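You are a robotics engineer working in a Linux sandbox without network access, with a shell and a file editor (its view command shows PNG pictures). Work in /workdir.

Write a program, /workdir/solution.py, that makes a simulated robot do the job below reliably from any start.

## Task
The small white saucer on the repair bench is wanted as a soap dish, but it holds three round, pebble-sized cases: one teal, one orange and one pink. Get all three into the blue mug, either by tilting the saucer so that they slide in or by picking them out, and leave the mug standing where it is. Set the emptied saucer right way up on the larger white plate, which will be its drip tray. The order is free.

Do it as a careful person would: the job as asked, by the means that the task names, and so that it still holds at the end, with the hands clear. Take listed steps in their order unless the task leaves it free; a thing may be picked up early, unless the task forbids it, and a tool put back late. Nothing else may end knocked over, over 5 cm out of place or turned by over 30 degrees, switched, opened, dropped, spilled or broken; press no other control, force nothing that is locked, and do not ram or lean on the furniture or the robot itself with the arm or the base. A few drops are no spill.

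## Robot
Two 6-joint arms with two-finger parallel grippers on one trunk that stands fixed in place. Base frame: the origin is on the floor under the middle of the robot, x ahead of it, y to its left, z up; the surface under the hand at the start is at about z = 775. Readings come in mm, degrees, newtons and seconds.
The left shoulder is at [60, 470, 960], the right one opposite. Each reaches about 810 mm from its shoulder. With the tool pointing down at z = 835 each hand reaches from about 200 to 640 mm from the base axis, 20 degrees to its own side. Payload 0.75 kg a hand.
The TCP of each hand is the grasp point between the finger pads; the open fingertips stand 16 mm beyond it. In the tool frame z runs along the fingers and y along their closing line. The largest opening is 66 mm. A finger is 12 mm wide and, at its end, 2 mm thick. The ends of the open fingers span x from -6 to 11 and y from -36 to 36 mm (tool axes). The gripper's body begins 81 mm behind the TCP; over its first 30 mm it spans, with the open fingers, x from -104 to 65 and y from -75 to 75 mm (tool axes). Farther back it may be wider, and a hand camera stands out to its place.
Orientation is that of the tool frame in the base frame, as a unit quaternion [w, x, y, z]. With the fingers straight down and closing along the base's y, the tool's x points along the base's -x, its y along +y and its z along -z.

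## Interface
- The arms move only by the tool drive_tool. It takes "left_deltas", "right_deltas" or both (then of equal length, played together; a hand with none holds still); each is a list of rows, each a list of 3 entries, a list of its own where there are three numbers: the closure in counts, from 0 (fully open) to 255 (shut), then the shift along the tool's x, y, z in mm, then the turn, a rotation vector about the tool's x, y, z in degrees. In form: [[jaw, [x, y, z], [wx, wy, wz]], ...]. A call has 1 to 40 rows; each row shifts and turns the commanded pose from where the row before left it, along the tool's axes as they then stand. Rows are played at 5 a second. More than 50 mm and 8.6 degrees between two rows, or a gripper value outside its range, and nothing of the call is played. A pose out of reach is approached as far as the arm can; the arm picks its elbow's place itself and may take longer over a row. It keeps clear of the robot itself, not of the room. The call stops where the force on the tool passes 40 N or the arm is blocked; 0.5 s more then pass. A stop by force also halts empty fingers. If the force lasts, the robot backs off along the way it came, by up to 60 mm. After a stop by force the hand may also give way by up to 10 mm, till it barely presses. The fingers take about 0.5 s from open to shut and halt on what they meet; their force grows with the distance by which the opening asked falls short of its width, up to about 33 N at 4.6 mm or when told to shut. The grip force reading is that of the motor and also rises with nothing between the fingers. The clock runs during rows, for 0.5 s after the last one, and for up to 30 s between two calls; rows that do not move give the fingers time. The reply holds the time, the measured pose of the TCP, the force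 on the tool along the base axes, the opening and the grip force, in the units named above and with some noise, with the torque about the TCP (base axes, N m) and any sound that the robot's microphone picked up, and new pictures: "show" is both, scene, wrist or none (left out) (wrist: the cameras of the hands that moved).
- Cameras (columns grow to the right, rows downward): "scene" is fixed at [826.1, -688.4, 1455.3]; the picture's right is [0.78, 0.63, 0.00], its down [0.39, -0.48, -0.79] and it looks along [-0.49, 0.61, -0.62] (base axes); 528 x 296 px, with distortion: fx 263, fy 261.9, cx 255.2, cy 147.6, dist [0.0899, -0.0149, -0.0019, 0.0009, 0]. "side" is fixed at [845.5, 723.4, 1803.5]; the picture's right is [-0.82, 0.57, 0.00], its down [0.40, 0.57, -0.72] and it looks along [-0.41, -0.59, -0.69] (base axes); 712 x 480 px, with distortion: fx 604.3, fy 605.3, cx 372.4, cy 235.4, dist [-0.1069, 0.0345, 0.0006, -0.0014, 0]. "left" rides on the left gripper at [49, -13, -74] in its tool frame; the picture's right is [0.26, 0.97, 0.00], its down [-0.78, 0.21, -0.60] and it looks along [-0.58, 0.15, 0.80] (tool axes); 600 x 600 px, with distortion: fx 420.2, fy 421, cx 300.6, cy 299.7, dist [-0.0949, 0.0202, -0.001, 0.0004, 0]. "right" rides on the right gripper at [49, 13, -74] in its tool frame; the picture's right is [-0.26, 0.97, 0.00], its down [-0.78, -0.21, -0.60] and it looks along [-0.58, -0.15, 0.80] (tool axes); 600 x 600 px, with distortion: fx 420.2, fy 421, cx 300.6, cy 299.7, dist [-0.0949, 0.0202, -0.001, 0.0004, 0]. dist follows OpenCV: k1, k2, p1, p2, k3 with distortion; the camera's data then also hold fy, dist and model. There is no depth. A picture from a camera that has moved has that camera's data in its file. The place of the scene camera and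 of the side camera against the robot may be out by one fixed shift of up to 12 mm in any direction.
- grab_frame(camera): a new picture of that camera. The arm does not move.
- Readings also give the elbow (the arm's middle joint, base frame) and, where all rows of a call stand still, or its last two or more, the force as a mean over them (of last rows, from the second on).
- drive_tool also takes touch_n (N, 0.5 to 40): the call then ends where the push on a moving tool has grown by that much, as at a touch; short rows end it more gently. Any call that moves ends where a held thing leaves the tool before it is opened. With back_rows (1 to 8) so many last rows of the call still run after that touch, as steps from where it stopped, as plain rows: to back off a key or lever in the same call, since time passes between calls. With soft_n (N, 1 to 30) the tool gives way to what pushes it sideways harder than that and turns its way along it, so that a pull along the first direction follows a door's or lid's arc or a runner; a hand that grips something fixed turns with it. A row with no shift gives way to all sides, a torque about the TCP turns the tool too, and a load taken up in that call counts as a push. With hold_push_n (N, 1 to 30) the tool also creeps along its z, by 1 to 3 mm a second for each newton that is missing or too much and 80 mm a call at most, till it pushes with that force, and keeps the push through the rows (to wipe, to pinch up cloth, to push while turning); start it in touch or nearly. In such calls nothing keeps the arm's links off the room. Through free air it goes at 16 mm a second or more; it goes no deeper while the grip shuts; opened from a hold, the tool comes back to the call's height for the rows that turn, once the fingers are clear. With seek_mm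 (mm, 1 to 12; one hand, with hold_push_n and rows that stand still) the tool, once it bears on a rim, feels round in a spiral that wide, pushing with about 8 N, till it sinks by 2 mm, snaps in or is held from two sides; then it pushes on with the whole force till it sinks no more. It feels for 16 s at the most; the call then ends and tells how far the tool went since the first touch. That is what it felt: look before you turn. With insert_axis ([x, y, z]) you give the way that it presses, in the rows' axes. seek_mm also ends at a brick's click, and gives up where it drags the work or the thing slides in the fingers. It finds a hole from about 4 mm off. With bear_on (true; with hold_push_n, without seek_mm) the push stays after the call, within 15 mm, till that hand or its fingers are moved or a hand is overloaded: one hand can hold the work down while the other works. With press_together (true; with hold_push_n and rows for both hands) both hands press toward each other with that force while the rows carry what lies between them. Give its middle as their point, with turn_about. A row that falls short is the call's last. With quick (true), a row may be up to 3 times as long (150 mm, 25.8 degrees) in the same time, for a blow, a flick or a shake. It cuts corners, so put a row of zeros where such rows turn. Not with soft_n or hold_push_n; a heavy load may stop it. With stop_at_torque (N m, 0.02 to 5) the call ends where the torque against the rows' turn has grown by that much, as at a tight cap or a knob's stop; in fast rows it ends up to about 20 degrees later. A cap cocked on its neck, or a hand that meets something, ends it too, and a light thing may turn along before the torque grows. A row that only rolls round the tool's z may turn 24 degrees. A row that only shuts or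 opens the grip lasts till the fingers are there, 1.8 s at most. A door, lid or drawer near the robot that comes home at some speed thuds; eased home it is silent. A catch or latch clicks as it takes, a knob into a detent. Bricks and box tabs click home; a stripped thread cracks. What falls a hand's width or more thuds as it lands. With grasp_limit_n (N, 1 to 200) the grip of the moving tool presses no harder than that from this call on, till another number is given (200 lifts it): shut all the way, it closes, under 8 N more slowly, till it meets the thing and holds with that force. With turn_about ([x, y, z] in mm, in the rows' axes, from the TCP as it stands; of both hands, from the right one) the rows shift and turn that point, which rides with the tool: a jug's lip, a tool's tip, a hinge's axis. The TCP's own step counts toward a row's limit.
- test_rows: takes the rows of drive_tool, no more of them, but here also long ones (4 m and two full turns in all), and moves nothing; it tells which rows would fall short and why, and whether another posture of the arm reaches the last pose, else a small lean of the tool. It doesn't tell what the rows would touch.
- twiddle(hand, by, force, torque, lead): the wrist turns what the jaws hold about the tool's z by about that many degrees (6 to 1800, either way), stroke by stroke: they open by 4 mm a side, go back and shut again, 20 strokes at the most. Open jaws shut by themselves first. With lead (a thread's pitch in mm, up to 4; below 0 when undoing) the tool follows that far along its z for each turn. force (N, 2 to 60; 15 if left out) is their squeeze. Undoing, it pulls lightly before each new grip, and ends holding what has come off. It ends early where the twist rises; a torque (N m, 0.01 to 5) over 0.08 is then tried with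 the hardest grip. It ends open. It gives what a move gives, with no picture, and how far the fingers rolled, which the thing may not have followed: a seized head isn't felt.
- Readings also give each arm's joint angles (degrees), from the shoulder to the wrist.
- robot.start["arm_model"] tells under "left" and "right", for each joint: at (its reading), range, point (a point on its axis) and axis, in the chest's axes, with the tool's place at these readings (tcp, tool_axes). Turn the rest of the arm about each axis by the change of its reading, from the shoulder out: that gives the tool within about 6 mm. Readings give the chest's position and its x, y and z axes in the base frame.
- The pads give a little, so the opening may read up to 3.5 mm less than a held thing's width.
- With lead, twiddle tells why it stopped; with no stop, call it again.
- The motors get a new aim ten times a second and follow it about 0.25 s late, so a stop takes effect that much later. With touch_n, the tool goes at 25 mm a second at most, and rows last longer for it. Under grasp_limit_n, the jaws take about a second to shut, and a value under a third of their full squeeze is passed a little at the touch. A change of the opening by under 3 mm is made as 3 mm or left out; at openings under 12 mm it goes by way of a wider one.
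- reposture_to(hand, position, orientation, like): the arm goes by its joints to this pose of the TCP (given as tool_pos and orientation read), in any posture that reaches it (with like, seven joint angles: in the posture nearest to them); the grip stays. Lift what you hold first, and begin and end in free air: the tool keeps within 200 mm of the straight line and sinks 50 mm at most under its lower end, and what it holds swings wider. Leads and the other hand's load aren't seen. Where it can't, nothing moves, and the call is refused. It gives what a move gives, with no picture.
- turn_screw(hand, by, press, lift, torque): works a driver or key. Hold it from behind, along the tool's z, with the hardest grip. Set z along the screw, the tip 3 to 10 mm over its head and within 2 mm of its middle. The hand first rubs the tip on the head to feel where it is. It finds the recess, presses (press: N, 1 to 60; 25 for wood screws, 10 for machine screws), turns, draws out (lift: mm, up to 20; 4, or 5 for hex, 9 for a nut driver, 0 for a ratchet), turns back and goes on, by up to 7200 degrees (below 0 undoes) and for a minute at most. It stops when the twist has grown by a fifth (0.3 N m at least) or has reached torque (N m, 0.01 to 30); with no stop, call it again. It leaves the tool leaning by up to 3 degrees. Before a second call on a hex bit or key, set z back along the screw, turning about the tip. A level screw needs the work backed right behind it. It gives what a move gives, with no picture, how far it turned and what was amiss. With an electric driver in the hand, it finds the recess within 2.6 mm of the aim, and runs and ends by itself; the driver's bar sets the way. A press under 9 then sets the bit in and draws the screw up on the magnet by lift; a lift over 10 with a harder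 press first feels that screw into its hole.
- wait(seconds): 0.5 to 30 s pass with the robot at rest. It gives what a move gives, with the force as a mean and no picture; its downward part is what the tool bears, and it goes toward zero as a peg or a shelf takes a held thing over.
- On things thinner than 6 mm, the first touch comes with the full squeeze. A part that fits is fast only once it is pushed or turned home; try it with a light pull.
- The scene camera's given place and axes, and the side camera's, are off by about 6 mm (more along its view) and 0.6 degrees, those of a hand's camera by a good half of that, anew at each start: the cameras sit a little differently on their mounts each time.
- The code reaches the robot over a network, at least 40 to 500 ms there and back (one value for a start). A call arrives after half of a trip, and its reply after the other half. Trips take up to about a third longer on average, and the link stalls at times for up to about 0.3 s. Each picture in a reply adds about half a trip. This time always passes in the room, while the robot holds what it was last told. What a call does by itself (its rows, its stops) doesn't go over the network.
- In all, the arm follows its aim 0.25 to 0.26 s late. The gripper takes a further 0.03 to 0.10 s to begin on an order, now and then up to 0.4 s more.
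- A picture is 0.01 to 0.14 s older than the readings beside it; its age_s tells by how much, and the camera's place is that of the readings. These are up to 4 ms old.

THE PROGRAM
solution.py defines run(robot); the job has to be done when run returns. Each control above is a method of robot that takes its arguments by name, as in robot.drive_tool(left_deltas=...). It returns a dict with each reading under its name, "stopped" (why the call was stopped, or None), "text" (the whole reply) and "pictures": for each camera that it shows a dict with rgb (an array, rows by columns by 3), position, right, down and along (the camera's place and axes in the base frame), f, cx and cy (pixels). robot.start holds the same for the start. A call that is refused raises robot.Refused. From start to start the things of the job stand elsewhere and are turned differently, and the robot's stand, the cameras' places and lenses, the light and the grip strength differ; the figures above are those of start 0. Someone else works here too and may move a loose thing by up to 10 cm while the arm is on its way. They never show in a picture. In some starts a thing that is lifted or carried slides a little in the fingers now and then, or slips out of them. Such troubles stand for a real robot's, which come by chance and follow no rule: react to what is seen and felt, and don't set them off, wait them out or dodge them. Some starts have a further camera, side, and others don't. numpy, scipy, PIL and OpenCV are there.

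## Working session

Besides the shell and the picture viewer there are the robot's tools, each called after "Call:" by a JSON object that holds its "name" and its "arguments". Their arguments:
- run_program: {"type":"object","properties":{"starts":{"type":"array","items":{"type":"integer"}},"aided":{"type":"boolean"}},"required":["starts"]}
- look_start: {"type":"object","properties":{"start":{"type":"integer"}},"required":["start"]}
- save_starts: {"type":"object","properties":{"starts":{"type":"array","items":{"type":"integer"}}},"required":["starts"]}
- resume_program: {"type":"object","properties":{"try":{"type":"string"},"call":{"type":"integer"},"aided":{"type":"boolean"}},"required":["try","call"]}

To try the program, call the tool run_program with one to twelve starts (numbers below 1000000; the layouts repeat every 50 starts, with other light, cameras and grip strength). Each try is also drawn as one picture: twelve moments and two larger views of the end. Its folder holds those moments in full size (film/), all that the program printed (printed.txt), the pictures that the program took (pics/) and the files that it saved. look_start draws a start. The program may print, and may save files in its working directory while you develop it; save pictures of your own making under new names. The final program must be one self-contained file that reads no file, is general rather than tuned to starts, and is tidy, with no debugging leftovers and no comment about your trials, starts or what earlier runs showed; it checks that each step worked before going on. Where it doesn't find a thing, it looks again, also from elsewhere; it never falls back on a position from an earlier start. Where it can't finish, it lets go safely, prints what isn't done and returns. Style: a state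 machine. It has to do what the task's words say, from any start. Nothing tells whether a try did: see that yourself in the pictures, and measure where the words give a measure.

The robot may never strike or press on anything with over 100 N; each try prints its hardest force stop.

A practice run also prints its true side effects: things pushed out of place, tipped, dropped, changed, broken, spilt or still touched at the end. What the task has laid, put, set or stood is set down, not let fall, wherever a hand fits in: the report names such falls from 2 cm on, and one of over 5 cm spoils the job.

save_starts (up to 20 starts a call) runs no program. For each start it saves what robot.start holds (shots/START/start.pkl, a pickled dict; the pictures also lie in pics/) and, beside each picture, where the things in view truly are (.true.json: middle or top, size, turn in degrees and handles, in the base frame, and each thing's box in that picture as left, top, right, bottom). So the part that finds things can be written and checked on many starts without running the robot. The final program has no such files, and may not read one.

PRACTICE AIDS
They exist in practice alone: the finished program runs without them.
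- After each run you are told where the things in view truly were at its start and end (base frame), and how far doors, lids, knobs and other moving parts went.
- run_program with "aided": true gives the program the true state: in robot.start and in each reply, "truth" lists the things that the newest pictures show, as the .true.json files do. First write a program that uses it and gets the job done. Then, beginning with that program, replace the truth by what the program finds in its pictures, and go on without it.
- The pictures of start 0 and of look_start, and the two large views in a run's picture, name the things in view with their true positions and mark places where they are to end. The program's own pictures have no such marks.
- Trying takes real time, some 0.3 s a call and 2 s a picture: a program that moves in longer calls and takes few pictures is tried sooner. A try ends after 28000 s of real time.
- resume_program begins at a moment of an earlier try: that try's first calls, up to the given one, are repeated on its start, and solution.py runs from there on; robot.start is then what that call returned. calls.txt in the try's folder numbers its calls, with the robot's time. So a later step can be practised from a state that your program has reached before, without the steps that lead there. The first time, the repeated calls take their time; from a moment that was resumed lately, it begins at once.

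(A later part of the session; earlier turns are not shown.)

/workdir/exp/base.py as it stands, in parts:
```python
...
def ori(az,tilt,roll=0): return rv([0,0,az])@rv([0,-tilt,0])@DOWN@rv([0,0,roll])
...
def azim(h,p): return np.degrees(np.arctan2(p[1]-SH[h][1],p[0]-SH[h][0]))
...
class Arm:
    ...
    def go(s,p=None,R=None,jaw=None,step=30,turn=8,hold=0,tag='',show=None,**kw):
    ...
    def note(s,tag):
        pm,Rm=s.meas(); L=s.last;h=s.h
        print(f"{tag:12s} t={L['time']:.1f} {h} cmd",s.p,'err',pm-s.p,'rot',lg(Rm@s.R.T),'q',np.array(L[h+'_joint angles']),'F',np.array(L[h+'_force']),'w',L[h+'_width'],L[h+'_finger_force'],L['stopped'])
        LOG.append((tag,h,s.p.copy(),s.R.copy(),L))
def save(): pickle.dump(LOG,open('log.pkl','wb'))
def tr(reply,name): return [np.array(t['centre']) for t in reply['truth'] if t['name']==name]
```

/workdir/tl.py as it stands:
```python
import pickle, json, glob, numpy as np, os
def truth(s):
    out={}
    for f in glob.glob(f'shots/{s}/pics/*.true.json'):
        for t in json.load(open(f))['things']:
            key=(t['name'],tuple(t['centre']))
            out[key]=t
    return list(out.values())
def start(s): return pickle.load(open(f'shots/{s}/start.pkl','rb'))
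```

```bash
cd /workdir; cat >> tl.py <<'E'
import cv2
def mont(ims,cols,path,scale=1):
    ims=[cv2.resize(i,None,fx=scale,fy=scale,interpolation=cv2.INTER_AREA if scale<1 else cv2.INTER_CUBIC) if scale!=1 else i for i in ims]
    h=max(i.shape[0] for i in ims); w=max(i.shape[1] for i in ims)
    rows=(len(ims)+cols-1)//cols
    M=np.zeros((rows*h,cols*w,3),np.uint8)
    for k,i in enumerate(ims): M[k//cols*h:k//cols*h+i.shape[0],k%cols*w:k%cols*w+i.shape[1]]=i
    cv2.imwrite(path,M[:,:,::-1])
def label(im,t):
    im=np.ascontiguousarray(im.copy()); cv2.putText(im,str(t),(5,22),0,0.7,(255,255,0),2); return im
E
python3 -c "
from tl import *
L=pickle.load(open('runs/003_start2/log.pkl','rb'))
ims=[label(r['pictures'][h]['rgb'],t) for t,h,p,R,r in L if h in r['pictures']]
print(len(ims))
mont(ims[:9],3,'v/a.png',0.85); mont(ims[9:],4,'v/b.png',0.75)
print(L[3][4]['truth'][:3])
"
```

```text
20
[{'name': 'earplug case', 'centre': [480.0, -41.0, 836.0], 'size': [36.0, 36.0, 20.0], 'yaw': -90.0, 'tilt': 0, 'foot_top_z': [826.0, 846.0]}, {'name': 'mug', 'centre': [414.0, 133.0, 822.0], 'size': [116.0, 78.0, 95.0], 'yaw': -26.0, 'tilt': 0, 'foot_top_z': [775.0, 870.0], 'handles': [[462.0, 109.0, 830.0]]}, {'name': 'earplug case', 'centre': [500.0, -8.0, 836.0], 'size': [36.0, 36.0, 20.0], 'yaw': -90.0, 'tilt': 0, 'foot_top_z': [826.0, 846.0]}]
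```

View /workdir/v/a.png

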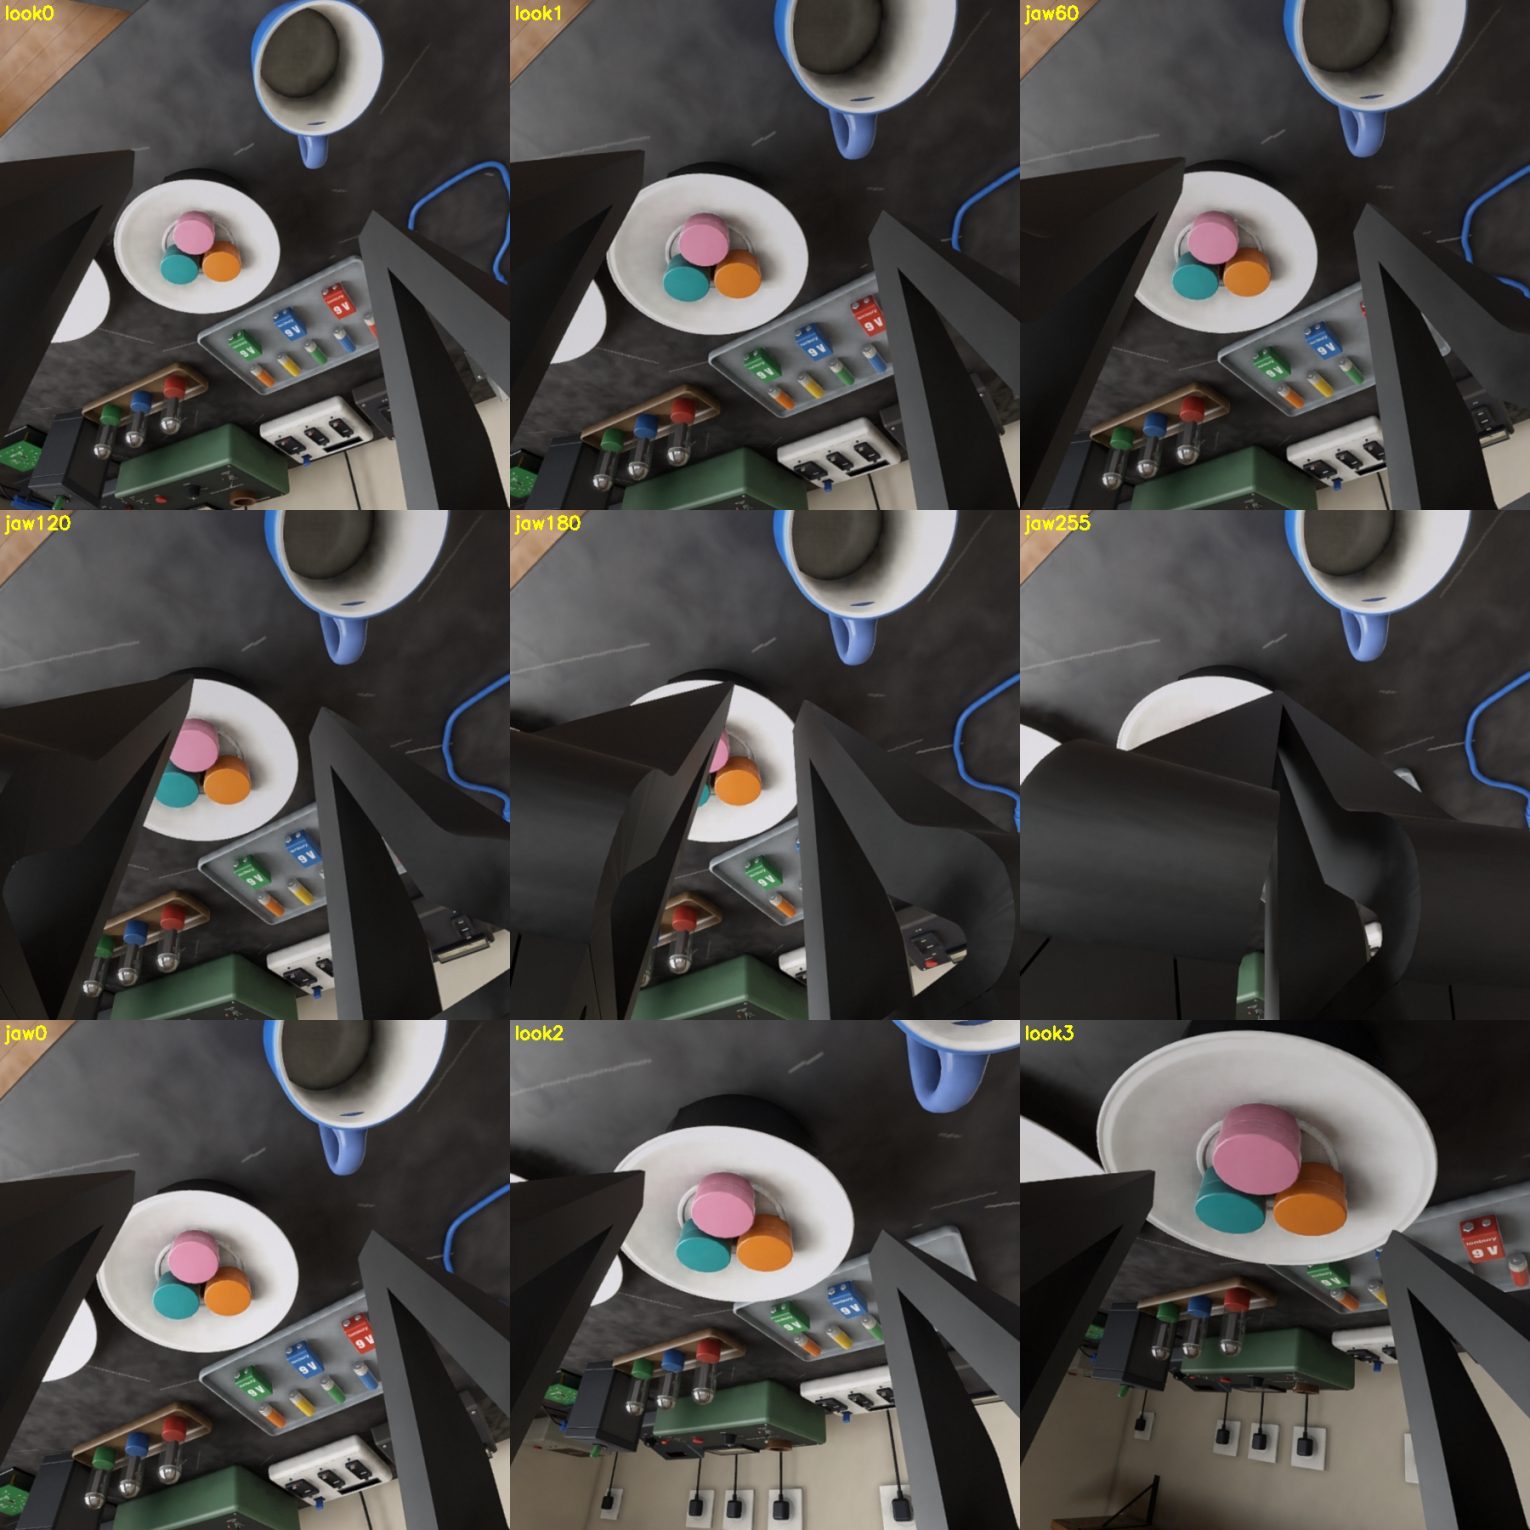

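View /workdir/v/b.png

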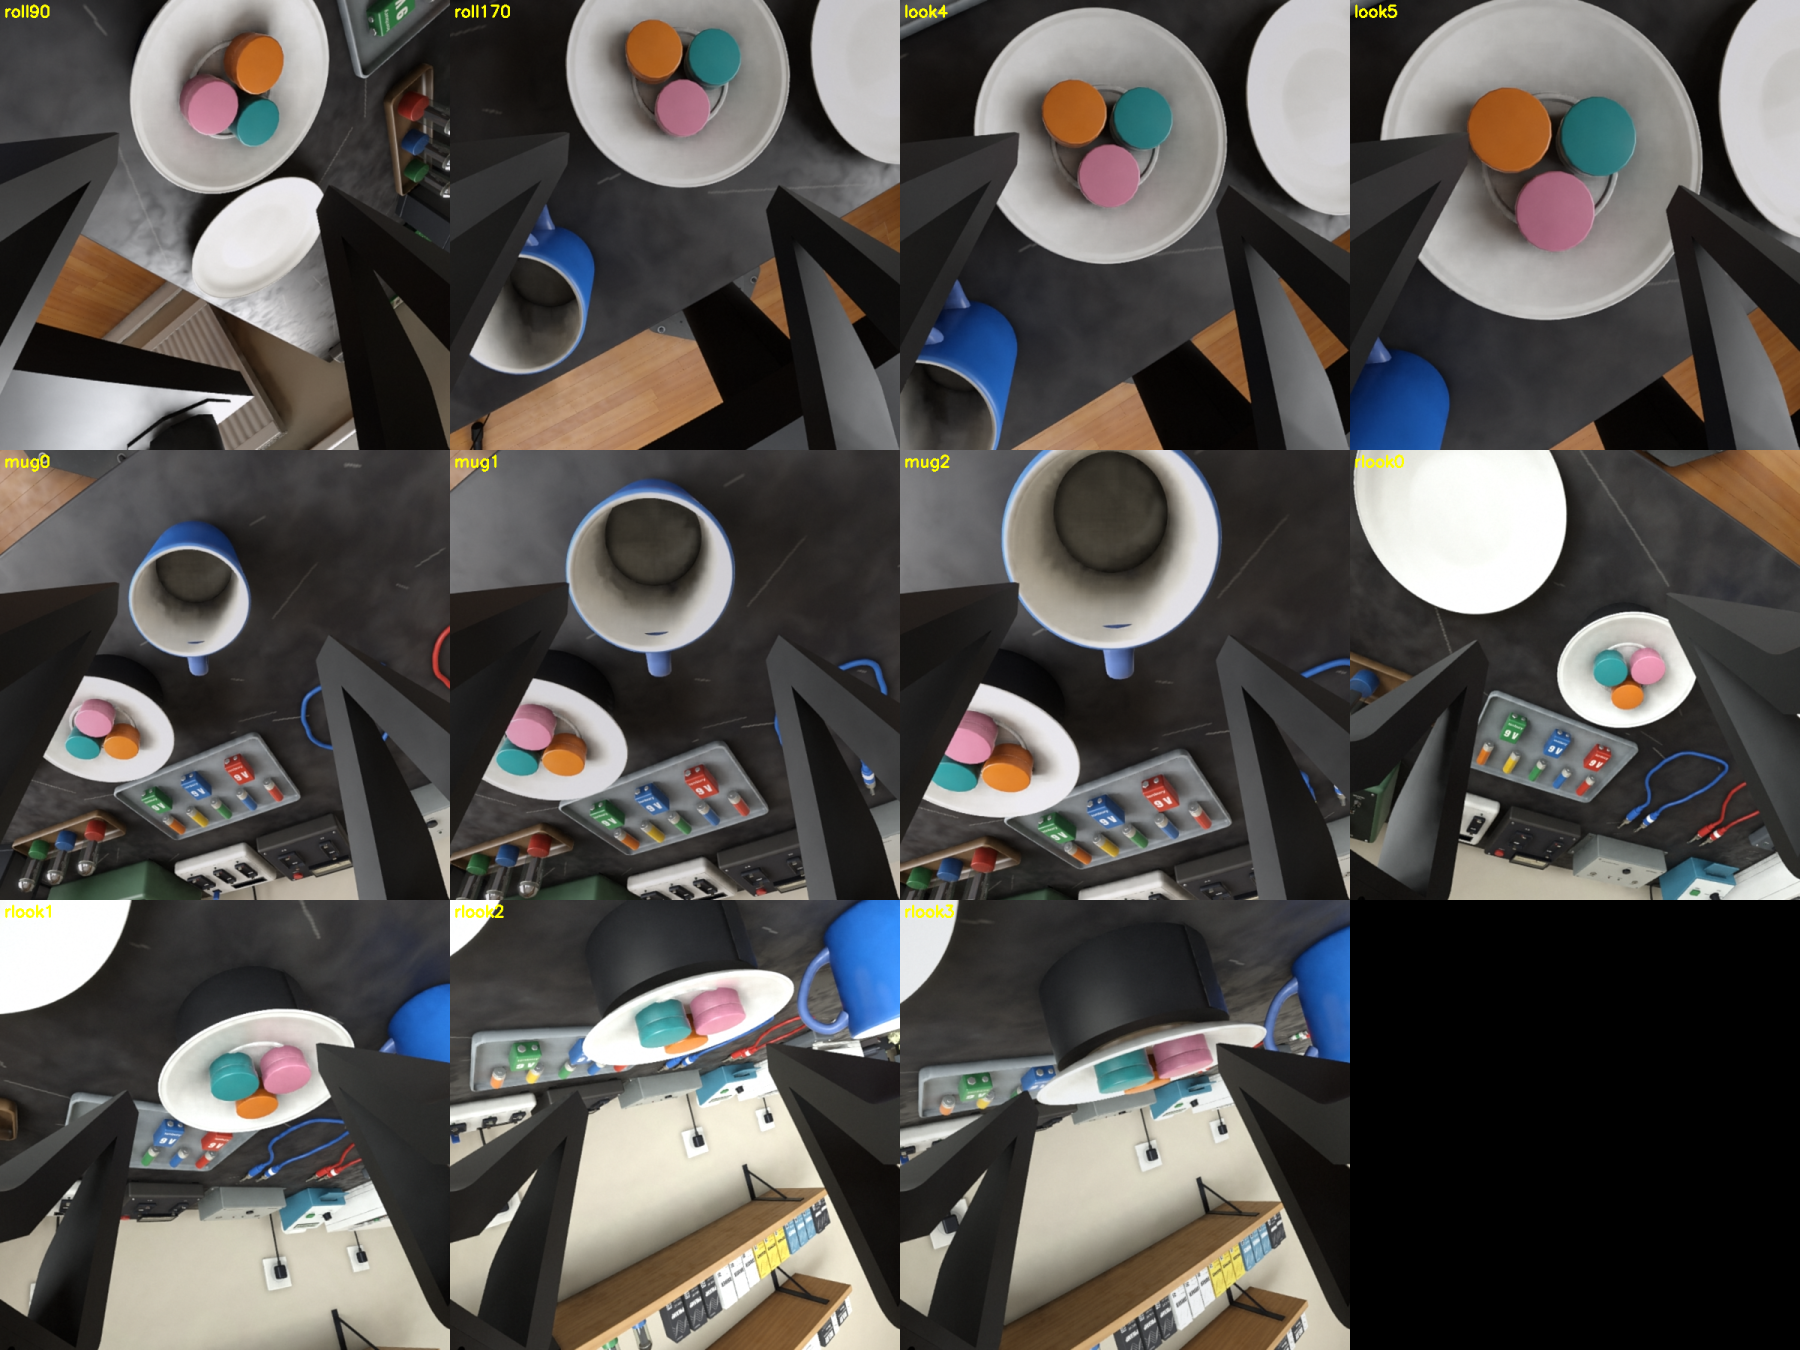

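```bash
cd /workdir; cat > calib.py <<'E'
import numpy as np, cv2, pickle, sys
from scipy.optimize import least_squares
from scipy.ndimage import map_coordinates, gaussian_filter
from scipy.spatial.transform import Rotation as Rot
from tl import mont,label
np.set_printoptions(precision=1,suppress=True,linewidth=200)
def quat2R(q): return Rot.from_quat([q[1],q[2],q[3],q[0]]).as_matrix()
def rv(v): return Rot.from_rotvec(np.radians(v)).as_matrix()
def lg(R): return np.degrees(Rot.from_matrix(R).as_rotvec())
def camR(p):
    R=np.array([p['right'],p['down'],p['along']]).T
    U,_,V=np.linalg.svd(R); return U@V
def proj(p,X,pos,R):
    c=(np.atleast_2d(X)-pos)@R; z=np.maximum(c[:,2],1)
    x,y=c[:,0]/z,c[:,1]/z; k1,k2,p1,p2,k3=p['dist']; r2=x*x+y*y
    g=1+k1*r2+k2*r2**2+k3*r2**3
    u=np.c_[p['f']*(x*g+2*p1*x*y+p2*(r2+2*x*x))+p['cx'],p['fy']*(y*g+p1*(r2+2*y*y)+2*p2*x*y)+p['cy']]
    u[(r2>2)|(c[:,2]<5)]=-1e3
    return u
def circ(c,r,n=90):
    a=np.arange(n)*2*np.pi/n; return np.array(c)+r*np.c_[np.cos(a),np.sin(a),0*a]
def blobs(rgb):
    hsv=cv2.cvtColor(cv2.GaussianBlur(rgb,(0,0),1),cv2.COLOR_RGB2HSV); H,S,V=[hsv[...,i].astype(int) for i in range(3)]
    return {'teal':(H>80)&(H<98)&(S>90)&(V>50),'orange':(H>7)&(H<22)&(S>130)&(V>90),'pink':(H>155)&(H<176)&(S>50)&(V>90)}
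def fitpose(p,truth,init=None,vis=None):
    rgb=p['rgb']; pos0=np.array(p['position']); R0=camR(p)
    T={}
    for t in truth: T.setdefault(t['name'],[]).append(np.array(t['centre']))
    C=[]
    for c in T.get('saucer',[]): C.append(('w',circ([c[0],c[1],839.3],74.6,120)))
    for c in T.get('side plate',[]): C.append(('w',circ([c[0],c[1],794],99.3,120)))
    for t in truth:
        if t['name']=='mug':
            y=np.radians(t['yaw']); c=np.array(t['centre'][:2])-18.3*np.array([np.cos(y),np.sin(y)])
            C.append(('m',circ([c[0],c[1],869.5],37.0,60)))
    g=gaussian_filter(rgb.min(axis=2).astype(float),0.8)
    def pose(x): return pos0+x[:3],rv(x[3:])@R0
    def score(x):
        pos,R=pose(x); s=0
        for k,X in C:
            u=proj(p,X,pos,R); t=np.roll(u,-1,0)-np.roll(u,1,0); n=np.c_[t[:,1],-t[:,0]]; n/=np.linalg.norm(n,axis=1)[:,None]+1e-9
            n*=np.sign(np.sum(n*(u-u.mean(0))))
        return s
    x=np.zeros(6) if init is None else init.copy()
    for w in (60,40,25,15,8,5,3,3):
        pos,R=pose(x); obs=[]
        for k,X in C:
            u=proj(p,X,pos,R); t=np.roll(u,-1,0)-np.roll(u,1,0); n=np.c_[t[:,1],-t[:,0]]; n/=np.linalg.norm(n,axis=1)[:,None]+1e-9
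            cc=X.mean(0); uo=proj(p,cc+(X-cc)*1.02,pos,R); n*=np.sign(np.sum(n*(uo-u),axis=1))[:,None]
            s=np.arange(-w,w+.01,.5); P=u[:,None]+s[None,:,None]*n[:,None]
            v=map_coordinates(g,[P[...,1],P[...,0]],order=1,cval=np.nan)
            d=np.nan_to_num(v[:,:-2]-v[:,2:],nan=0); i=d.argmax(1); ok=(d.max(1)>12)&(i>0)&(i<d.shape[1]-1)
            for j in np.where(ok)[0]:
                a,b,c=d[j,i[j]-1:i[j]+2]; off=.5*(a-c)/(a-2*b+c-1e-9)
                obs.append((X[j],u[j]+n[j]*(s[i[j]+1]+.5*off),n[j]))
        if len(obs)<10: return None
        X,U,N=map(np.array,zip(*obs))
        def res(x):
            return np.r_[np.sum((proj(p,X,*pose(x))-U)*N,1),x[:3]/60,x[3:]/15]
        r=least_squares(res,x,loss='cauchy',f_scale=max(w/8,.6)); x=r.x
    e=np.abs(res(x)[:-6])
    if vis is not None:
        im=rgb.copy()
        for k,X in C:
            for q in proj(p,X,*pose(x)): cv2.circle(im,(int(round(q[0])),int(round(q[1]))),1,(255,0,0),-1)
        for c in T.get('earplug case',[]):
            for q in proj(p,circ([c[0],c[1],845.5],17.7,24),*pose(x)): cv2.circle(im,(int(round(q[0])),int(round(q[1]))),1,(0,0,0),-1)
        vis.append(im)
    return x,pose(x),np.mean(e<1),len(e)
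if __name__=='__main__':
    L=pickle.load(open(sys.argv[1]+'/log.pkl','rb')); vis=[]
    allT={}
    for t,h,pc,Rc,r in L:
        for th in r.get('truth',[]): allT[(th['name'],tuple(th['centre']))]=th
    for t,h,pc,Rc,r in L:
        if h not in r['pictures']: continue
        p=r['pictures'][h]; f=fitpose(p,list(allT.values()),vis=vis)
        if f is None: print(t,'none'); continue
        x,(pos,R),inl,n=f
        pt=np.array(r[h+'_tool_pos']); Rt=quat2R(r[h+'_orientation'])
        dR=rv(x[3:]); tcp=pos+dR@(pt-p['position'])
        print(f'{t:8s}',h,'dcam',x[:3],'rot',x[3:],'rot(tool)',Rt.T@x[3:],'dTCP',tcp-pt,'tool',Rt.T@(tcp-pt),f'inl {inl:.2f} {n}',np.array(r[h+'_joint angles']))
    mont(vis,5,'v/a.png',.6)
E
python3 calib.py runs/003_start2
```

```text
look0    left dcam [ 1.2 -3.3 -8.1] rot [ 2.3 -1.5  1. ] rot(tool) [-2.6  0.7 -1. ] dTCP [ 3.6  0.4 -8. ] tool [-2.   3.   8.1] inl 0.89 188 [49.6 28.6  0.  54.2  0.  97.2  0.3]
look1    left dcam [-4.1 -4.9 -8.3] rot [ 2.7 -2.4  1. ] rot(tool) [-3.6  0.4 -1. ] dTCP [-0.5 -0.7 -7.8] tool [-0.3 -0.8  7.8] inl 0.90 148 [49.5 36.1  0.  51.   0.  93.3  0.2]
jaw60    left dcam [ -2.6   1.7 -12. ] rot [ 1.3 -2.4  0.6] rot(tool) [-2.7 -0.6 -0.6] dTCP [  0.8   3.8 -10.8] tool [ 2.3  3.1 10.8] inl 0.94 97 [49.4 36.2  0.  50.9  0.  93.2  0.1]
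jaw120   left dcam [ -3.3   1.5 -12.2] rot [ 1.4 -2.6  0.5] rot(tool) [-2.9 -0.7 -0.5] dTCP [  0.3   3.7 -10.9] tool [ 2.6  2.6 10.9] inl 0.93 88 [49.4 36.2  0.  50.9  0.  92.9  0.1]
jaw180   left dcam [ 2.9  3.4 -9.3] rot [ 0.7 -0.8  1.3] rot(tool) [-1.   0.  -1.3] dTCP [ 4.6  5.2 -9. ] tool [1.  6.8 9. ] inl 0.91 76 [49.3 36.2  0.  50.8  0.  93.  -0.3]
jaw255   left dcam [-15.3   2.  -14.7] rot [ 1.1 -6.2  0.6] rot(tool) [-5.5 -3.2 -0.6] dTCP [ -7.2   3.9 -10.4] tool [ 7.7 -2.9 10.3] inl 0.94 72 [49.3 36.3  0.  50.8  0.  92.6 -0.3]
jaw0     left dcam [-3.9 -4.9 -7.7] rot [ 2.7 -2.3  1.1] rot(tool) [-3.5  0.6 -1.1] dTCP [-0.4 -0.6 -7.3] tool [-0.1 -0.7  7.3] inl 0.87 147 [49.3 36.3  0.  50.8  0.  93.  -0.3]
look2    left dcam [ 2.6 -3.9 -5.6] rot [ 2.2 -0.7  0. ] rot(tool) [-1.9  1.2  0.6] dTCP [ 3.3 -1.7 -6.6] tool [-1.2  1.5  7.4] inl 0.99 128 [49.3 27.6  0.  76.3  0.1 57.8 -0.3]
look3    left dcam [ 0.9 -5.5 -5.8] rot [ 1.9 -0.5  0.1] rot(tool) [-1.4  1.1  0.8] dTCP [ 1.3 -4.1 -7. ] tool [ 0.1 -1.7  8. ] inl 0.98 119 [49.4 30.9  0.  80.1  0.3 38.7 -0.5]
roll90   left dcam [-2.2 -6.9 -5.1] rot [ 1.8 -1.2  0.2] rot(tool) [0.6 1.9 0.8] dTCP [-0.7 -4.9 -7.4] tool [-3.8 -0.7  8.1] inl 0.99 165 [ 49.4  24.    0.   78.9  -0.2  48.5 -89.4]
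roll170  left dcam [-3.5 -4.1 -8.3] rot [ 1.2 -1.1  0.1] rot(tool) [1.5 0.  0.7] dTCP [-1.9 -2.2 -8.9] tool [-4.3  2.1  8. ] inl 0.96 148 [  49.4   23.9    0.    78.6    0.2   48.6 -170.2]
look4    left dcam [-1.6 -6.8 -6.8] rot [ 1.6 -0.2 -0.2] rot(tool) [ 1.1 -0.9  0.9] dTCP [-1.3 -4.3 -7.3] tool [-2.8  3.3  7.4] inl 0.81 175 [  49.4   29.8    0.    76.6    0.    38.8 -170.1]
look5    left dcam [-10.2  -5.   -8.3] rot [ 0.9 -2.7  0.2] rot(tool) [2.1 1.5 1.3] dTCP [-5.9 -3.7 -9.1] tool [-7.1  5.8  6.9] inl 0.94 129 [  49.5   36.5    0.    72.9   -0.1   35.9 -170. ]
mug0     left dcam [  1.9  -0.7 -16.8] rot [ 1.4 -2.1  0.5] rot(tool) [-2.4 -0.5 -0.5] dTCP [  4.8   1.4 -15.8] tool [-2.8  4.4 15.7] inl 0.79 140 [43.7 15.8  0.  81.7  0.1 83.4 -0.4]
mug1     left dcam [  0.4  -2.2 -12.6] rot [ 1.9 -2.1  0.2] rot(tool) [-2.8 -0.2 -0.2] dTCP [  3.2   0.5 -11.7] tool [-2.   2.6 11.7] inl 0.81 115 [43.7 23.5  0.  79.4  0.2 77.4 -0.3]
mug2     left dcam [  1.1  -1.9 -10.9] rot [ 1.8 -1.8  0.2] rot(tool) [-2.5  0.  -0.2] dTCP [  3.4   0.6 -10.3] tool [-2.1  2.8 10.3] inl 0.94 99 [43.7 29.   0.  76.   0.2 75.3 -0.3]
rlook0   right dcam [ 0.6 -1.2  7.3] rot [-0.9  1.9 -4.5] rot(tool) [-0.8  2.   4.5] dTCP [ 0.1 -5.6  5.5] tool [ 4.  -3.9 -5.6] inl 0.98 181 [46.8 21.   0.  66.6  0.1 92.3  0. ]
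rlook1   right dcam [-6.7 -0.9  4.3] rot [-0.   2.9 -4.3] rot(tool) [0.2 2.  4.8] dTCP [-5.4 -5.6  1.2] tool [ 6.3  0.1 -4.7] inl 1.00 128 [ 47.   14.2   0.  101.8   0.3  35.7  -0.1]
rlook2   right dcam [-5.1 -5.2  1.3] rot [ 0.9  4.1 -1.9] rot(tool) [-0.5  2.2  4.1] dTCP [-3.5 -7.5 -2.9] tool [ 6.8 -2.5 -4.8] inl 0.92 141 [ 47.1  12.2   0.  125.3  -0.6 -12.9   0.6]
rlook3   right dcam [-7.8 -3.7  0.6] rot [ 1.   4.  -2.8] rot(tool) [0.2 2.  4.6] dTCP [-5.4 -7.  -3.3] tool [ 7.8 -0.8 -5.3] inl 0.90 118 [ 47.   19.2   0.  122.6  -0.7 -16.6   0.7]
```

View /workdir/v/a.png

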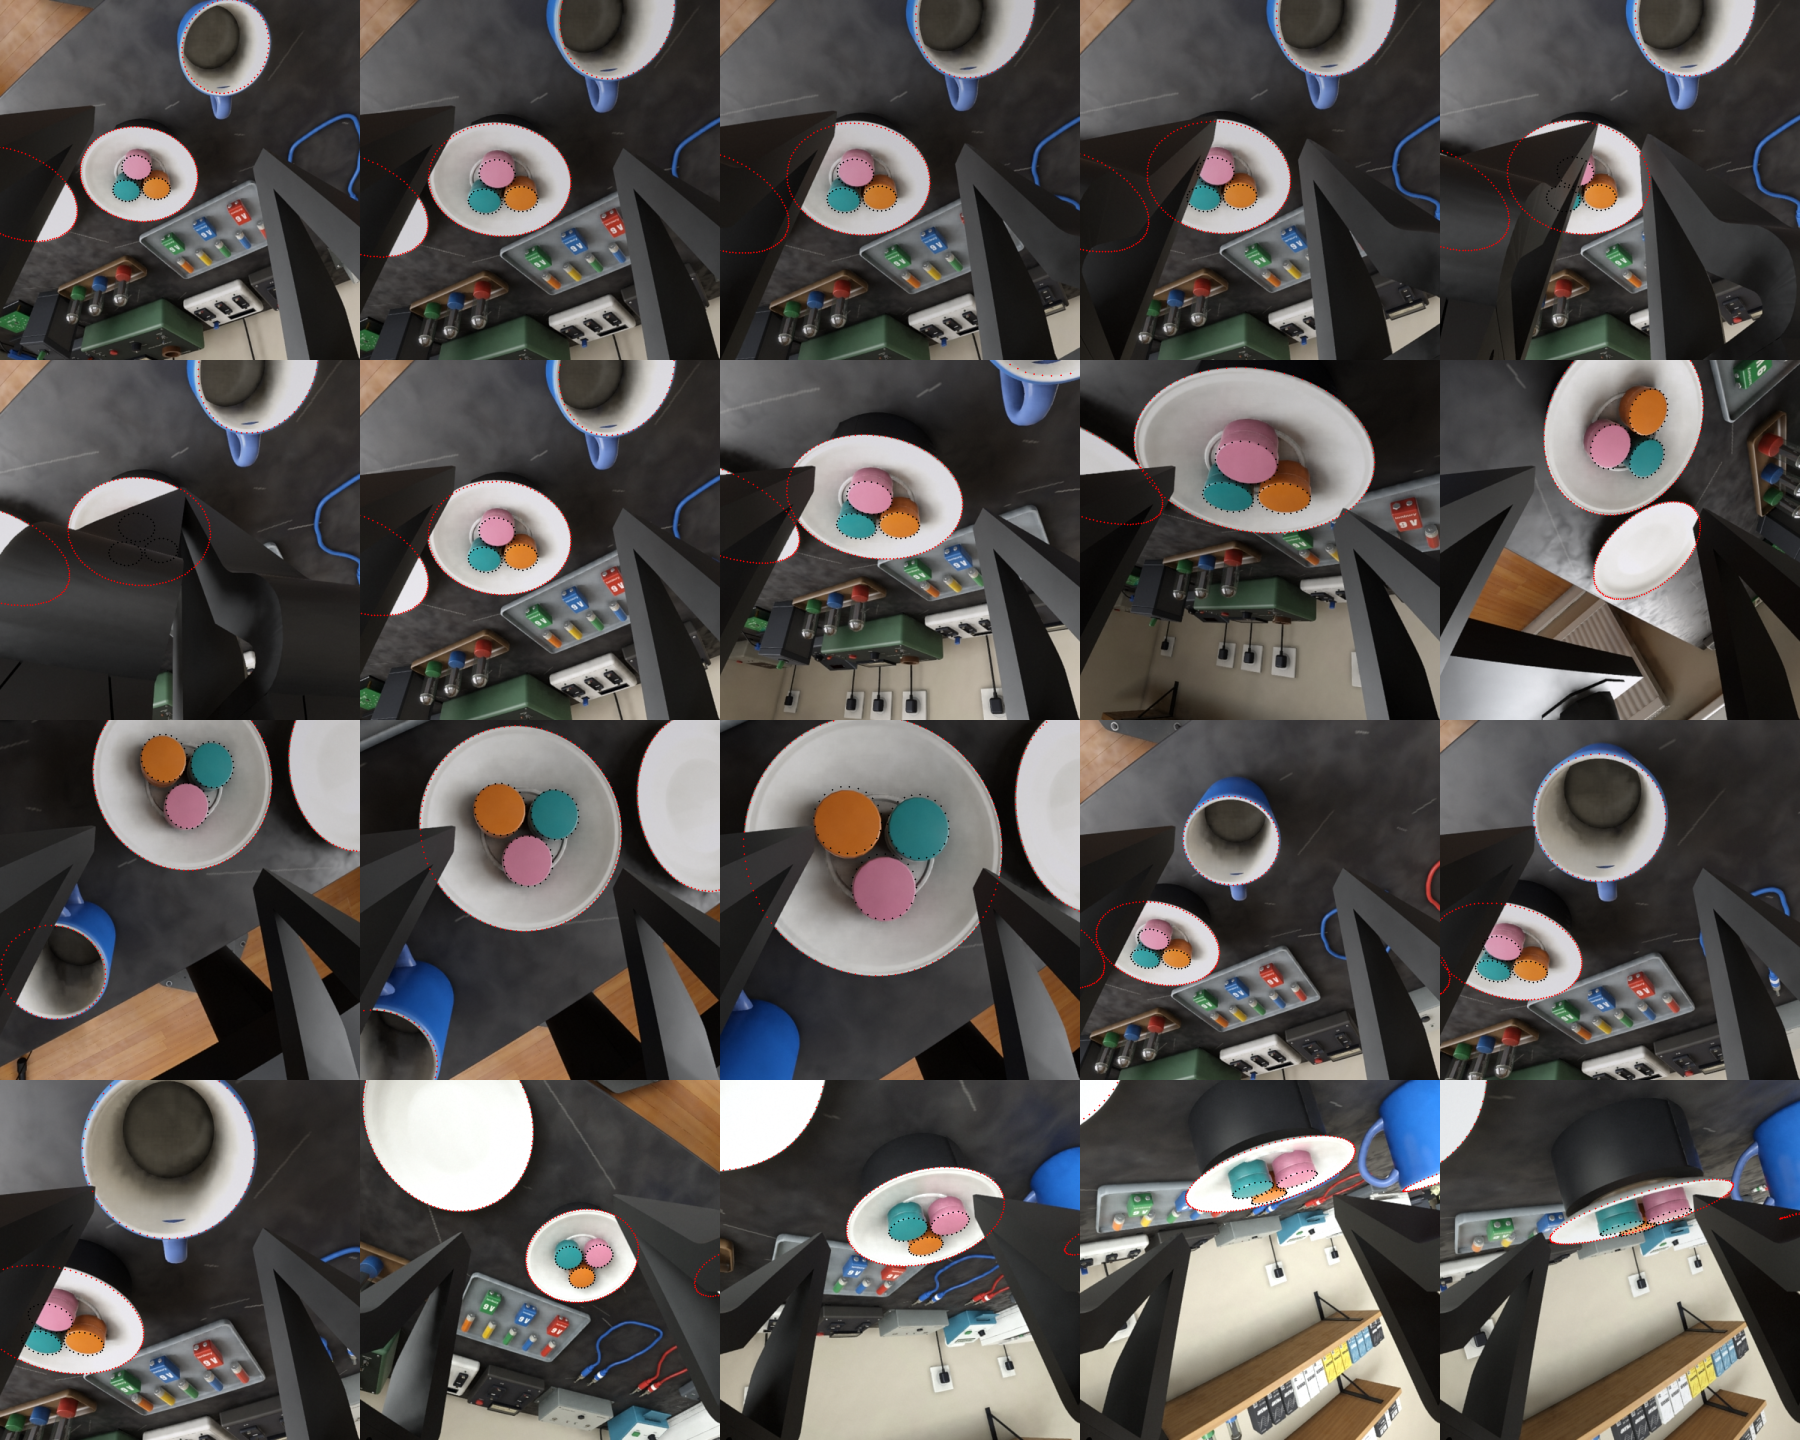

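```bash
cd /workdir; cat > exp/e2.py <<'E'
def run(robot):
    L=Arm(robot,'left'); Rr=Arm(robot,'right')
    S=tr(robot.start,'saucer')[0]; P=tr(robot.start,'side plate')[0]
    try:
        az=azim('right',P); u=np.array([np.cos(np.radians(az)),np.sin(np.radians(az)),0])
        Rr.go(P-u*40+[0,0,150],ori(az,0),tag='p0',show='wrist',hold=1)
        Rr.go(P-u*45+[0,0,45],ori(az,0),tag='p1',show='wrist',hold=1)
        for j in (40,80,120,160,200,240,0):
            Rr.go(jaw=j,hold=3,tag=f'jaw{j}',show='wrist')
        Rr.go(P-u*40+[0,0,200],ori(az,0),tag='up',hold=1)
        G=np.array([440,-90,1000.]); az=-55; u=np.array([np.cos(np.radians(az)),np.sin(np.radians(az)),0])
        L.go(G-u*170+[0,0,50],ori(az,54),tag='lpose',hold=1)
        for a in (125,80,35,-10,-55,-100):
            Rr.go(G,ori(a,0),jaw=116,tag=f'g{a}',hold=1)
            L.last=robot.grab_frame(camera='left'); L.note(f'see{a}')
        Rr.go(G,ori(-55,0),jaw=0,tag=f'g{a}',hold=3)
        L.last=robot.grab_frame(camera='left'); L.note(f'seeopen')
        print(L.last.keys())
    finally: save()
E
cat exp/base.py exp/e2.py > solution.py
```

```text
(no output)
```

Call:
{"name": "run_program", "arguments": {"starts": [0], "aided": true}}

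```text
start 0: the program crashed; ended at 28 s after 13 calls; force stops 0; side effects: none; picture: runs/004_start0/film.png
truly, at the start (base frame, mm): earplug case middle [480.0, -91.0, 836.0], turned -90.0 degrees; mug middle [406.0, 208.0, 822.0], turned -94.0 degrees; earplug case middle [500.0, -58.0, 836.0], turned -90.0 degrees; earplug case middle [460.0, -58.0, 836.0], turned -90.0 degrees; saucer middle [480.0, -70.0, 830.0], turned -90.0 degrees; side plate middle [457.0, -307.0, 785.0], turned -71.0 degrees; duct tape middle [480.0, -70.0, 799.0], turned -90.0 degrees; valve middle [680.0, -280.0, 820.0], turned -90.0 degrees; valve middle [680.0, -350.0, 820.0], turned -90.0 degrees; valve middle [680.0, -420.0, 820.0], turned -90.0 degrees; fume extractor switch middle [690.0, -511.0, 908.0], turned to -0.0 degrees (shut 0.0, open 36.0); valve tray middle [680.0, -350.0, 783.0], turned -90.0 degrees; nine volt battery middle [662.0, -140.0, 787.0], turned -90.0 degrees; nine volt battery middle [662.0, -70.0, 787.0], turned -90.0 degrees; fume extractor middle [700.0, -514.0, 835.0], turned -20.0 degrees
truly, at the end (base frame, mm): earplug case middle [480.0, -91.0, 836.0], turned -90.0 degrees; mug middle [406.0, 208.0, 822.0], turned -94.0 degrees; earplug case middle [500.0, -58.0, 836.0], turned -90.0 degrees; earplug case middle [460.0, -58.0, 836.0], turned -90.0 degrees; saucer middle [480.0, -70.0, 830.0], turned -90.0 degrees; side plate middle [457.0, -307.0, 785.0], turned -71.0 degrees; duct tape middle [480.0, -70.0, 799.0], turned -90.0 degrees; nine volt battery middle [662.0, -70.0, 787.0], turned -90.0 degrees; nine volt battery middle [662.0, -140.0, 787.0], turned -90.0 degrees; nine volt battery middle [662.0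, 0.0, 787.0], turned -90.0 degrees; battery tray middle [700.0, -70.0, 781.0], turned -90.0 degrees; valve middle [680.0, -280.0, 820.0], turned -90.0 degrees; aa cell middle [737.0, -115.0, 786.0], turned -90.0 degrees; aa cell middle [737.0, -70.0, 786.0], turned -90.0 degrees; aa cell middle [737.0, -160.0, 786.0], turned -90.0 degrees; aa cell middle [737.0, -25.0, 786.0], turned -90.0 degrees
truly, parts that move: fume extractor switch turns from 0 (shut) to 36 (open) degrees: -0 at the start, -0 to -0 on the way, -0 at the end
 0.3  50.2  -0.1] F [2.5 2.  5.7] w 66.0 0.1 None
jaw40        t=6.0 right cmd [ 415.4 -324.1  830. ] err [2.7 2.  5. ] rot [ 0.4 -0.5 -0.2] q [ 22.3  18.9   0.  110.4   0.3  50.1  -0.1] F [-3.2 -2.6  2.5] w 55.9 0.1 None
jaw80        t=8.0 right cmd [ 415.4 -324.1  830. ] err [2.5 2.1 4.7] rot [ 0.6 -0.5 -0.2] q [ 22.3  18.9   0.  110.5   0.4  50.1  -0.1] F [2.3 1.6 5.1] w 45.1 0.1 None
jaw120       t=10.0 right cmd [ 415.4 -324.1  830. ] err [2.6 1.5 3.7] rot [ 0.4 -0.6 -0.3] q [ 22.3  18.9   0.  110.7   0.1  49.8   0.2] F [-0.8 -0.9  3. ] w 35.0 0.1 None
jaw160       t=12.0 right cmd [ 415.4 -324.1  830. ] err [2.4 1.6 3.4] rot [ 0.3 -0.5  0.1] q [ 22.3  18.9   0.  110.7   0.2  49.8  -0.2] F [-3.  -0.7  2.4] w 25.1 0.1 None
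jaw200       t=13.9 right cmd [ 415.4 -324.1  830. ] err [2.2 1.8 3.2] rot [ 0.4 -0.5  0.1] q [ 22.3  19.    0.  110.7   0.3  49.8  -0.2] F [-1.7 -0.1  2.7] w 14.0 0.1 None
jaw240       t=16.0 right cmd [ 415.4 -324.1  830. ] err [1.8 1.9 3.2] rot [ 0.6 -0.5  0.1] q [ 22.3  19.    0.  110.7   0.3  49.8  -0.3] F [-2.1 -0.5  1.4] w 3.9 0.1 None
jaw0         t=18.4 right cmd [ 415.4 -324.1  830. ] err [1.7 1.6 3. ] rot [ 0.3 -0.4 -0.1] q [ 22.3  19.    0.  110.7   0.3  49.8  -0.1] F [-3.1 -0.3  1.3] w 66.0 0.0 None
up           t=20.8 right cmd [ 420.  -322.2  985. ] err [ -1.8   0.1 -11.8] rot [-0.4  1.7 -0.1] q [22.3  8.4  0.  96.   0.2 77.2 -0.1] F [ 0.3  0.5 -8.5] w 66.0 0.1 None
lpose        t=23.9 left cmd [ 342.5   49.3 1050. ] err [ 1.1 -2.  -8.9] rot [0.8 1.  0.1] q [ 56.6   1.2   0.  107.6  -3.5  18.5   4.4] F [  8.1 -15.9   1.2] w 66.0 0.2 None
g125         t=27.5 right cmd [ 440.  -90. 1000.] err [ 0.4 -3.8  2.6] rot [ 0.1 -0.3 -0.4] q [ 44.7  40.    0.   40.3  -0.2  99.5 -79.9] F [-19.5 -20.4  -9.9] w 36.1 0.2 None
Traceback (most recent call last):
  File "solution.py", line 55, in run
    L.last=robot.grab_frame(camera='left'); L.note(f'see{a}')
                                            ~~~~~~^^^^^^^^^^^
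  File "solution.py", line 36, in note
    pm,Rm=s.meas(); L=s.last;h=s.h
          ~~~~~~^^
  File "solution.py", line 18, in meas
    def meas(s): return np.array(s.last[s.h+'_tool_pos']),quat2R(s.last[s.h+'_orientation'])
                                 ~~~~~~^^^^^^^^^^^^^^^^^
KeyError: 'left_tool_pos'
```

```bash
cd /workdir; sed -i "s/L.last=robot.grab_frame(camera='left'); L.note/g=robot.grab_frame(camera='left'); L.last={**L.last,**g}; L.note/; s/print(L.last.keys())/print(g.keys(),g['text'])/" exp/e2.py; cat exp/base.py exp/e2.py > solution.py
```

```text
(no output)
```

Call:
{"name": "run_program", "arguments": {"starts": [0], "aided": true}}

```text
start 0: the program ran to its end; ended at 45 s after 25 calls; force stops 0; side effects: none; picture: runs/005_start0/film.png
truly, at the start (base frame, mm): earplug case middle [480.0, -91.0, 836.0], turned -90.0 degrees; mug middle [406.0, 208.0, 822.0], turned -94.0 degrees; earplug case middle [500.0, -58.0, 836.0], turned -90.0 degrees; earplug case middle [460.0, -58.0, 836.0], turned -90.0 degrees; saucer middle [480.0, -70.0, 830.0], turned -90.0 degrees; side plate middle [457.0, -307.0, 785.0], turned -71.0 degrees; duct tape middle [480.0, -70.0, 799.0], turned -90.0 degrees; valve middle [680.0, -280.0, 820.0], turned -90.0 degrees; valve middle [680.0, -350.0, 820.0], turned -90.0 degrees; valve middle [680.0, -420.0, 820.0], turned -90.0 degrees; fume extractor switch middle [690.0, -511.0, 908.0], turned to -0.0 degrees (shut 0.0, open 36.0); valve tray middle [680.0, -350.0, 783.0], turned -90.0 degrees; nine volt battery middle [662.0, -140.0, 787.0], turned -90.0 degrees; nine volt battery middle [662.0, -70.0, 787.0], turned -90.0 degrees; fume extractor middle [700.0, -514.0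, 835.0], turned -20.0 degrees
truly, at the end (base frame, mm): earplug case middle [480.0, -91.0, 836.0], turned -90.0 degrees; mug middle [406.0, 208.0, 822.0], turned -94.0 degrees; earplug case middle [500.0, -58.0, 836.0], turned -90.0 degrees; earplug case middle [460.0, -58.0, 836.0], turned -90.0 degrees; saucer middle [480.0, -70.0, 830.0], turned -90.0 degrees; side plate middle [457.0, -307.0, 785.0], turned -71.0 degrees; duct tape middle [480.0, -70.0, 799.0], turned -90.0 degrees; nine volt battery middle [662.0, -70.0, 787.0], turned -90.0 degrees; nine volt battery middle [662.0, -140.0, 787.0], turned -90.0 degrees; nine volt battery middle [662.0, 0.0, 787.0], turned -90.0 degrees; battery tray middle [700.0, -70.0, 781.0], turned -90.0 degrees; valve middle [680.0, -280.0, 820.0], turned -90.0 degrees; aa cell middle [737.0, -115.0, 786.0], turned -90.0 degrees; aa cell middle [737.0, -70.0, 786.0], turned -90.0 degrees; aa cell middle [737.0, -160.0, 786.0], turned -90.0 degrees; aa cell middle [737.0, -25.0, 786.0], turned -90.0 degrees
truly, parts that move: fume extractor switch turns from 0 (shut) to 36 (open) degrees: -0 at the start, -0 to -0 on the way, -0 at the end
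[ 440.  -90. 1000.] err [ 0.6 -3.6  3.4] rot [-0.1 -0.2 -0.3] q [ 44.7  40.5   0.   39.1  -0.2 100.3 -80. ] F [-15.6 -16.   -6. ] w 36.1 0.1 None
see125       t=23.6 left cmd [ 342.5   49.3 1050. ] err [ 1.2 -1.8 -8.5] rot [ 0.8  0.8 -0. ] q [ 56.5   1.2   0.  107.5  -3.5  18.6   4.4] F [  8.9 -15.    1. ] w 66.0 0.1 None
g80          t=30.1 right cmd [ 440.  -90. 1000.] err [ 0.7 -0.5  3.5] rot [-0.1 -0.1  0.3] q [ 45.   41.4   0.   37.6  -0.2 101.1 -35.5] F [-0.7  0.8  3.4] w 36.1 0.0 None
see80        t=23.6 left cmd [ 342.5   49.3 1050. ] err [ 1.2 -1.8 -8.5] rot [ 0.8  0.8 -0. ] q [ 56.5   1.2   0.  107.5  -3.5  18.6   4.4] F [  8.9 -15.    1. ] w 66.0 0.1 None
g35          t=32.8 right cmd [ 440.  -90. 1000.] err [ 0.3 -0.2  3.5] rot [-0.1 -0.3  0.1] q [ 45.1  41.4   0.   37.5  -0.3 101.1   9.9] F [-16.9 -17.4  -7.2] w 36.1 0.0 None
see35        t=23.6 left cmd [ 342.5   49.3 1050. ] err [ 1.2 -1.8 -8.5] rot [ 0.8  0.8 -0. ] q [ 56.5   1.2   0.  107.5  -3.5  18.6   4.4] F [  8.9 -15.    1. ] w 66.0 0.1 None
g-10         t=35.5 right cmd [ 440.  -90. 1000.] err [ 0.1 -0.4 -0.1] rot [-0.5 -0.1  0.4] q [ 45.1  41.5   0.   38.1  -0.3 100.9  54.6] F [-11.6 -11.7  -4.5] w 36.1 0.0 None
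see-10       t=23.6 left cmd [ 342.5   49.3 1050. ] err [ 1.2 -1.8 -8.5] rot [ 0.8  0.8 -0. ] q [ 56.5   1.2   0.  107.5  -3.5  18.6   4.4] F [  8.9 -15.    1. ] w 66.0 0.1 None
g-55         t=38.2 right cmd [ 440.  -90. 1000.] err [-0.5 -0.1 -2.3] rot [-0.7  0.1  0.4] q [ 45.1  41.6   0.   38.3  -0.3 100.7  99.6] F [2.2 0.6 1.6] w 36.1 0.1 None
see-55       t=23.6 left cmd [ 342.5   49.3 1050. ] err [ 1.2 -1.8 -8.5] rot [ 0.8  0.8 -0. ] q [ 56.5   1.2   0.  107.5  -3.5  18.6   4.4] F [  8.9 -15.    1. ] w 66.0 0.1 None
g-100        t=41.0 right cmd [ 440.  -90. 1000.] err [ 0.4  0.7 -5.2] rot [-0.6 -0.   0. ] q [ 45.1  41.6   0.   38.7  -0.3 100.  145. ] F [13.7 12.7  6.9] w 36.1 0.0 None
see-100      t=23.6 left cmd [ 342.5   49.3 1050. ] err [ 1.2 -1.8 -8.5] rot [ 0.8  0.8 -0. ] q [ 56.5   1.2   0.  107.5  -3.5  18.6   4.4] F [  8.9 -15.    1. ] w 66.0 0.1 None
g-100        t=44.1 right cmd [ 440.  -90. 1000.] err [ 0.   0.2 -0.9] rot [-0.4 -0.  -0.4] q [ 45.1  41.5   0.   38.2  -0.3 100.6 100.4] F [-6.4 -6.5 -3.7] w 66.0 0.0 None
seeopen      t=23.6 left cmd [ 342.5   49.3 1050. ] err [ 1.2 -1.8 -8.5] rot [ 0.8  0.8 -0. ] q [ 56.5   1.2   0.  107.5  -3.5  18.6   4.4] F [  8.9 -15.    1. ] w 66.0 0.1 None
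dict_keys(['stopped', 'text', 'taken', 'truth', 'pictures']) taken
```

```bash
cd /workdir; python3 -c "
from tl import *
L=pickle.load(open('runs/005_start0/log.pkl','rb'))
g=lambda im:(255*(im/255.)**.6).astype(np.uint8)
ims=[label(g(r['pictures'][h]['rgb']),t) for t,h,p,R,r in L if h in r['pictures']]
print(len(ims))
mont(ims[1:9],4,'v/a.png',0.75); mont(ims[9:],4,'v/b.png',0.75)
"
```

```text
16
```

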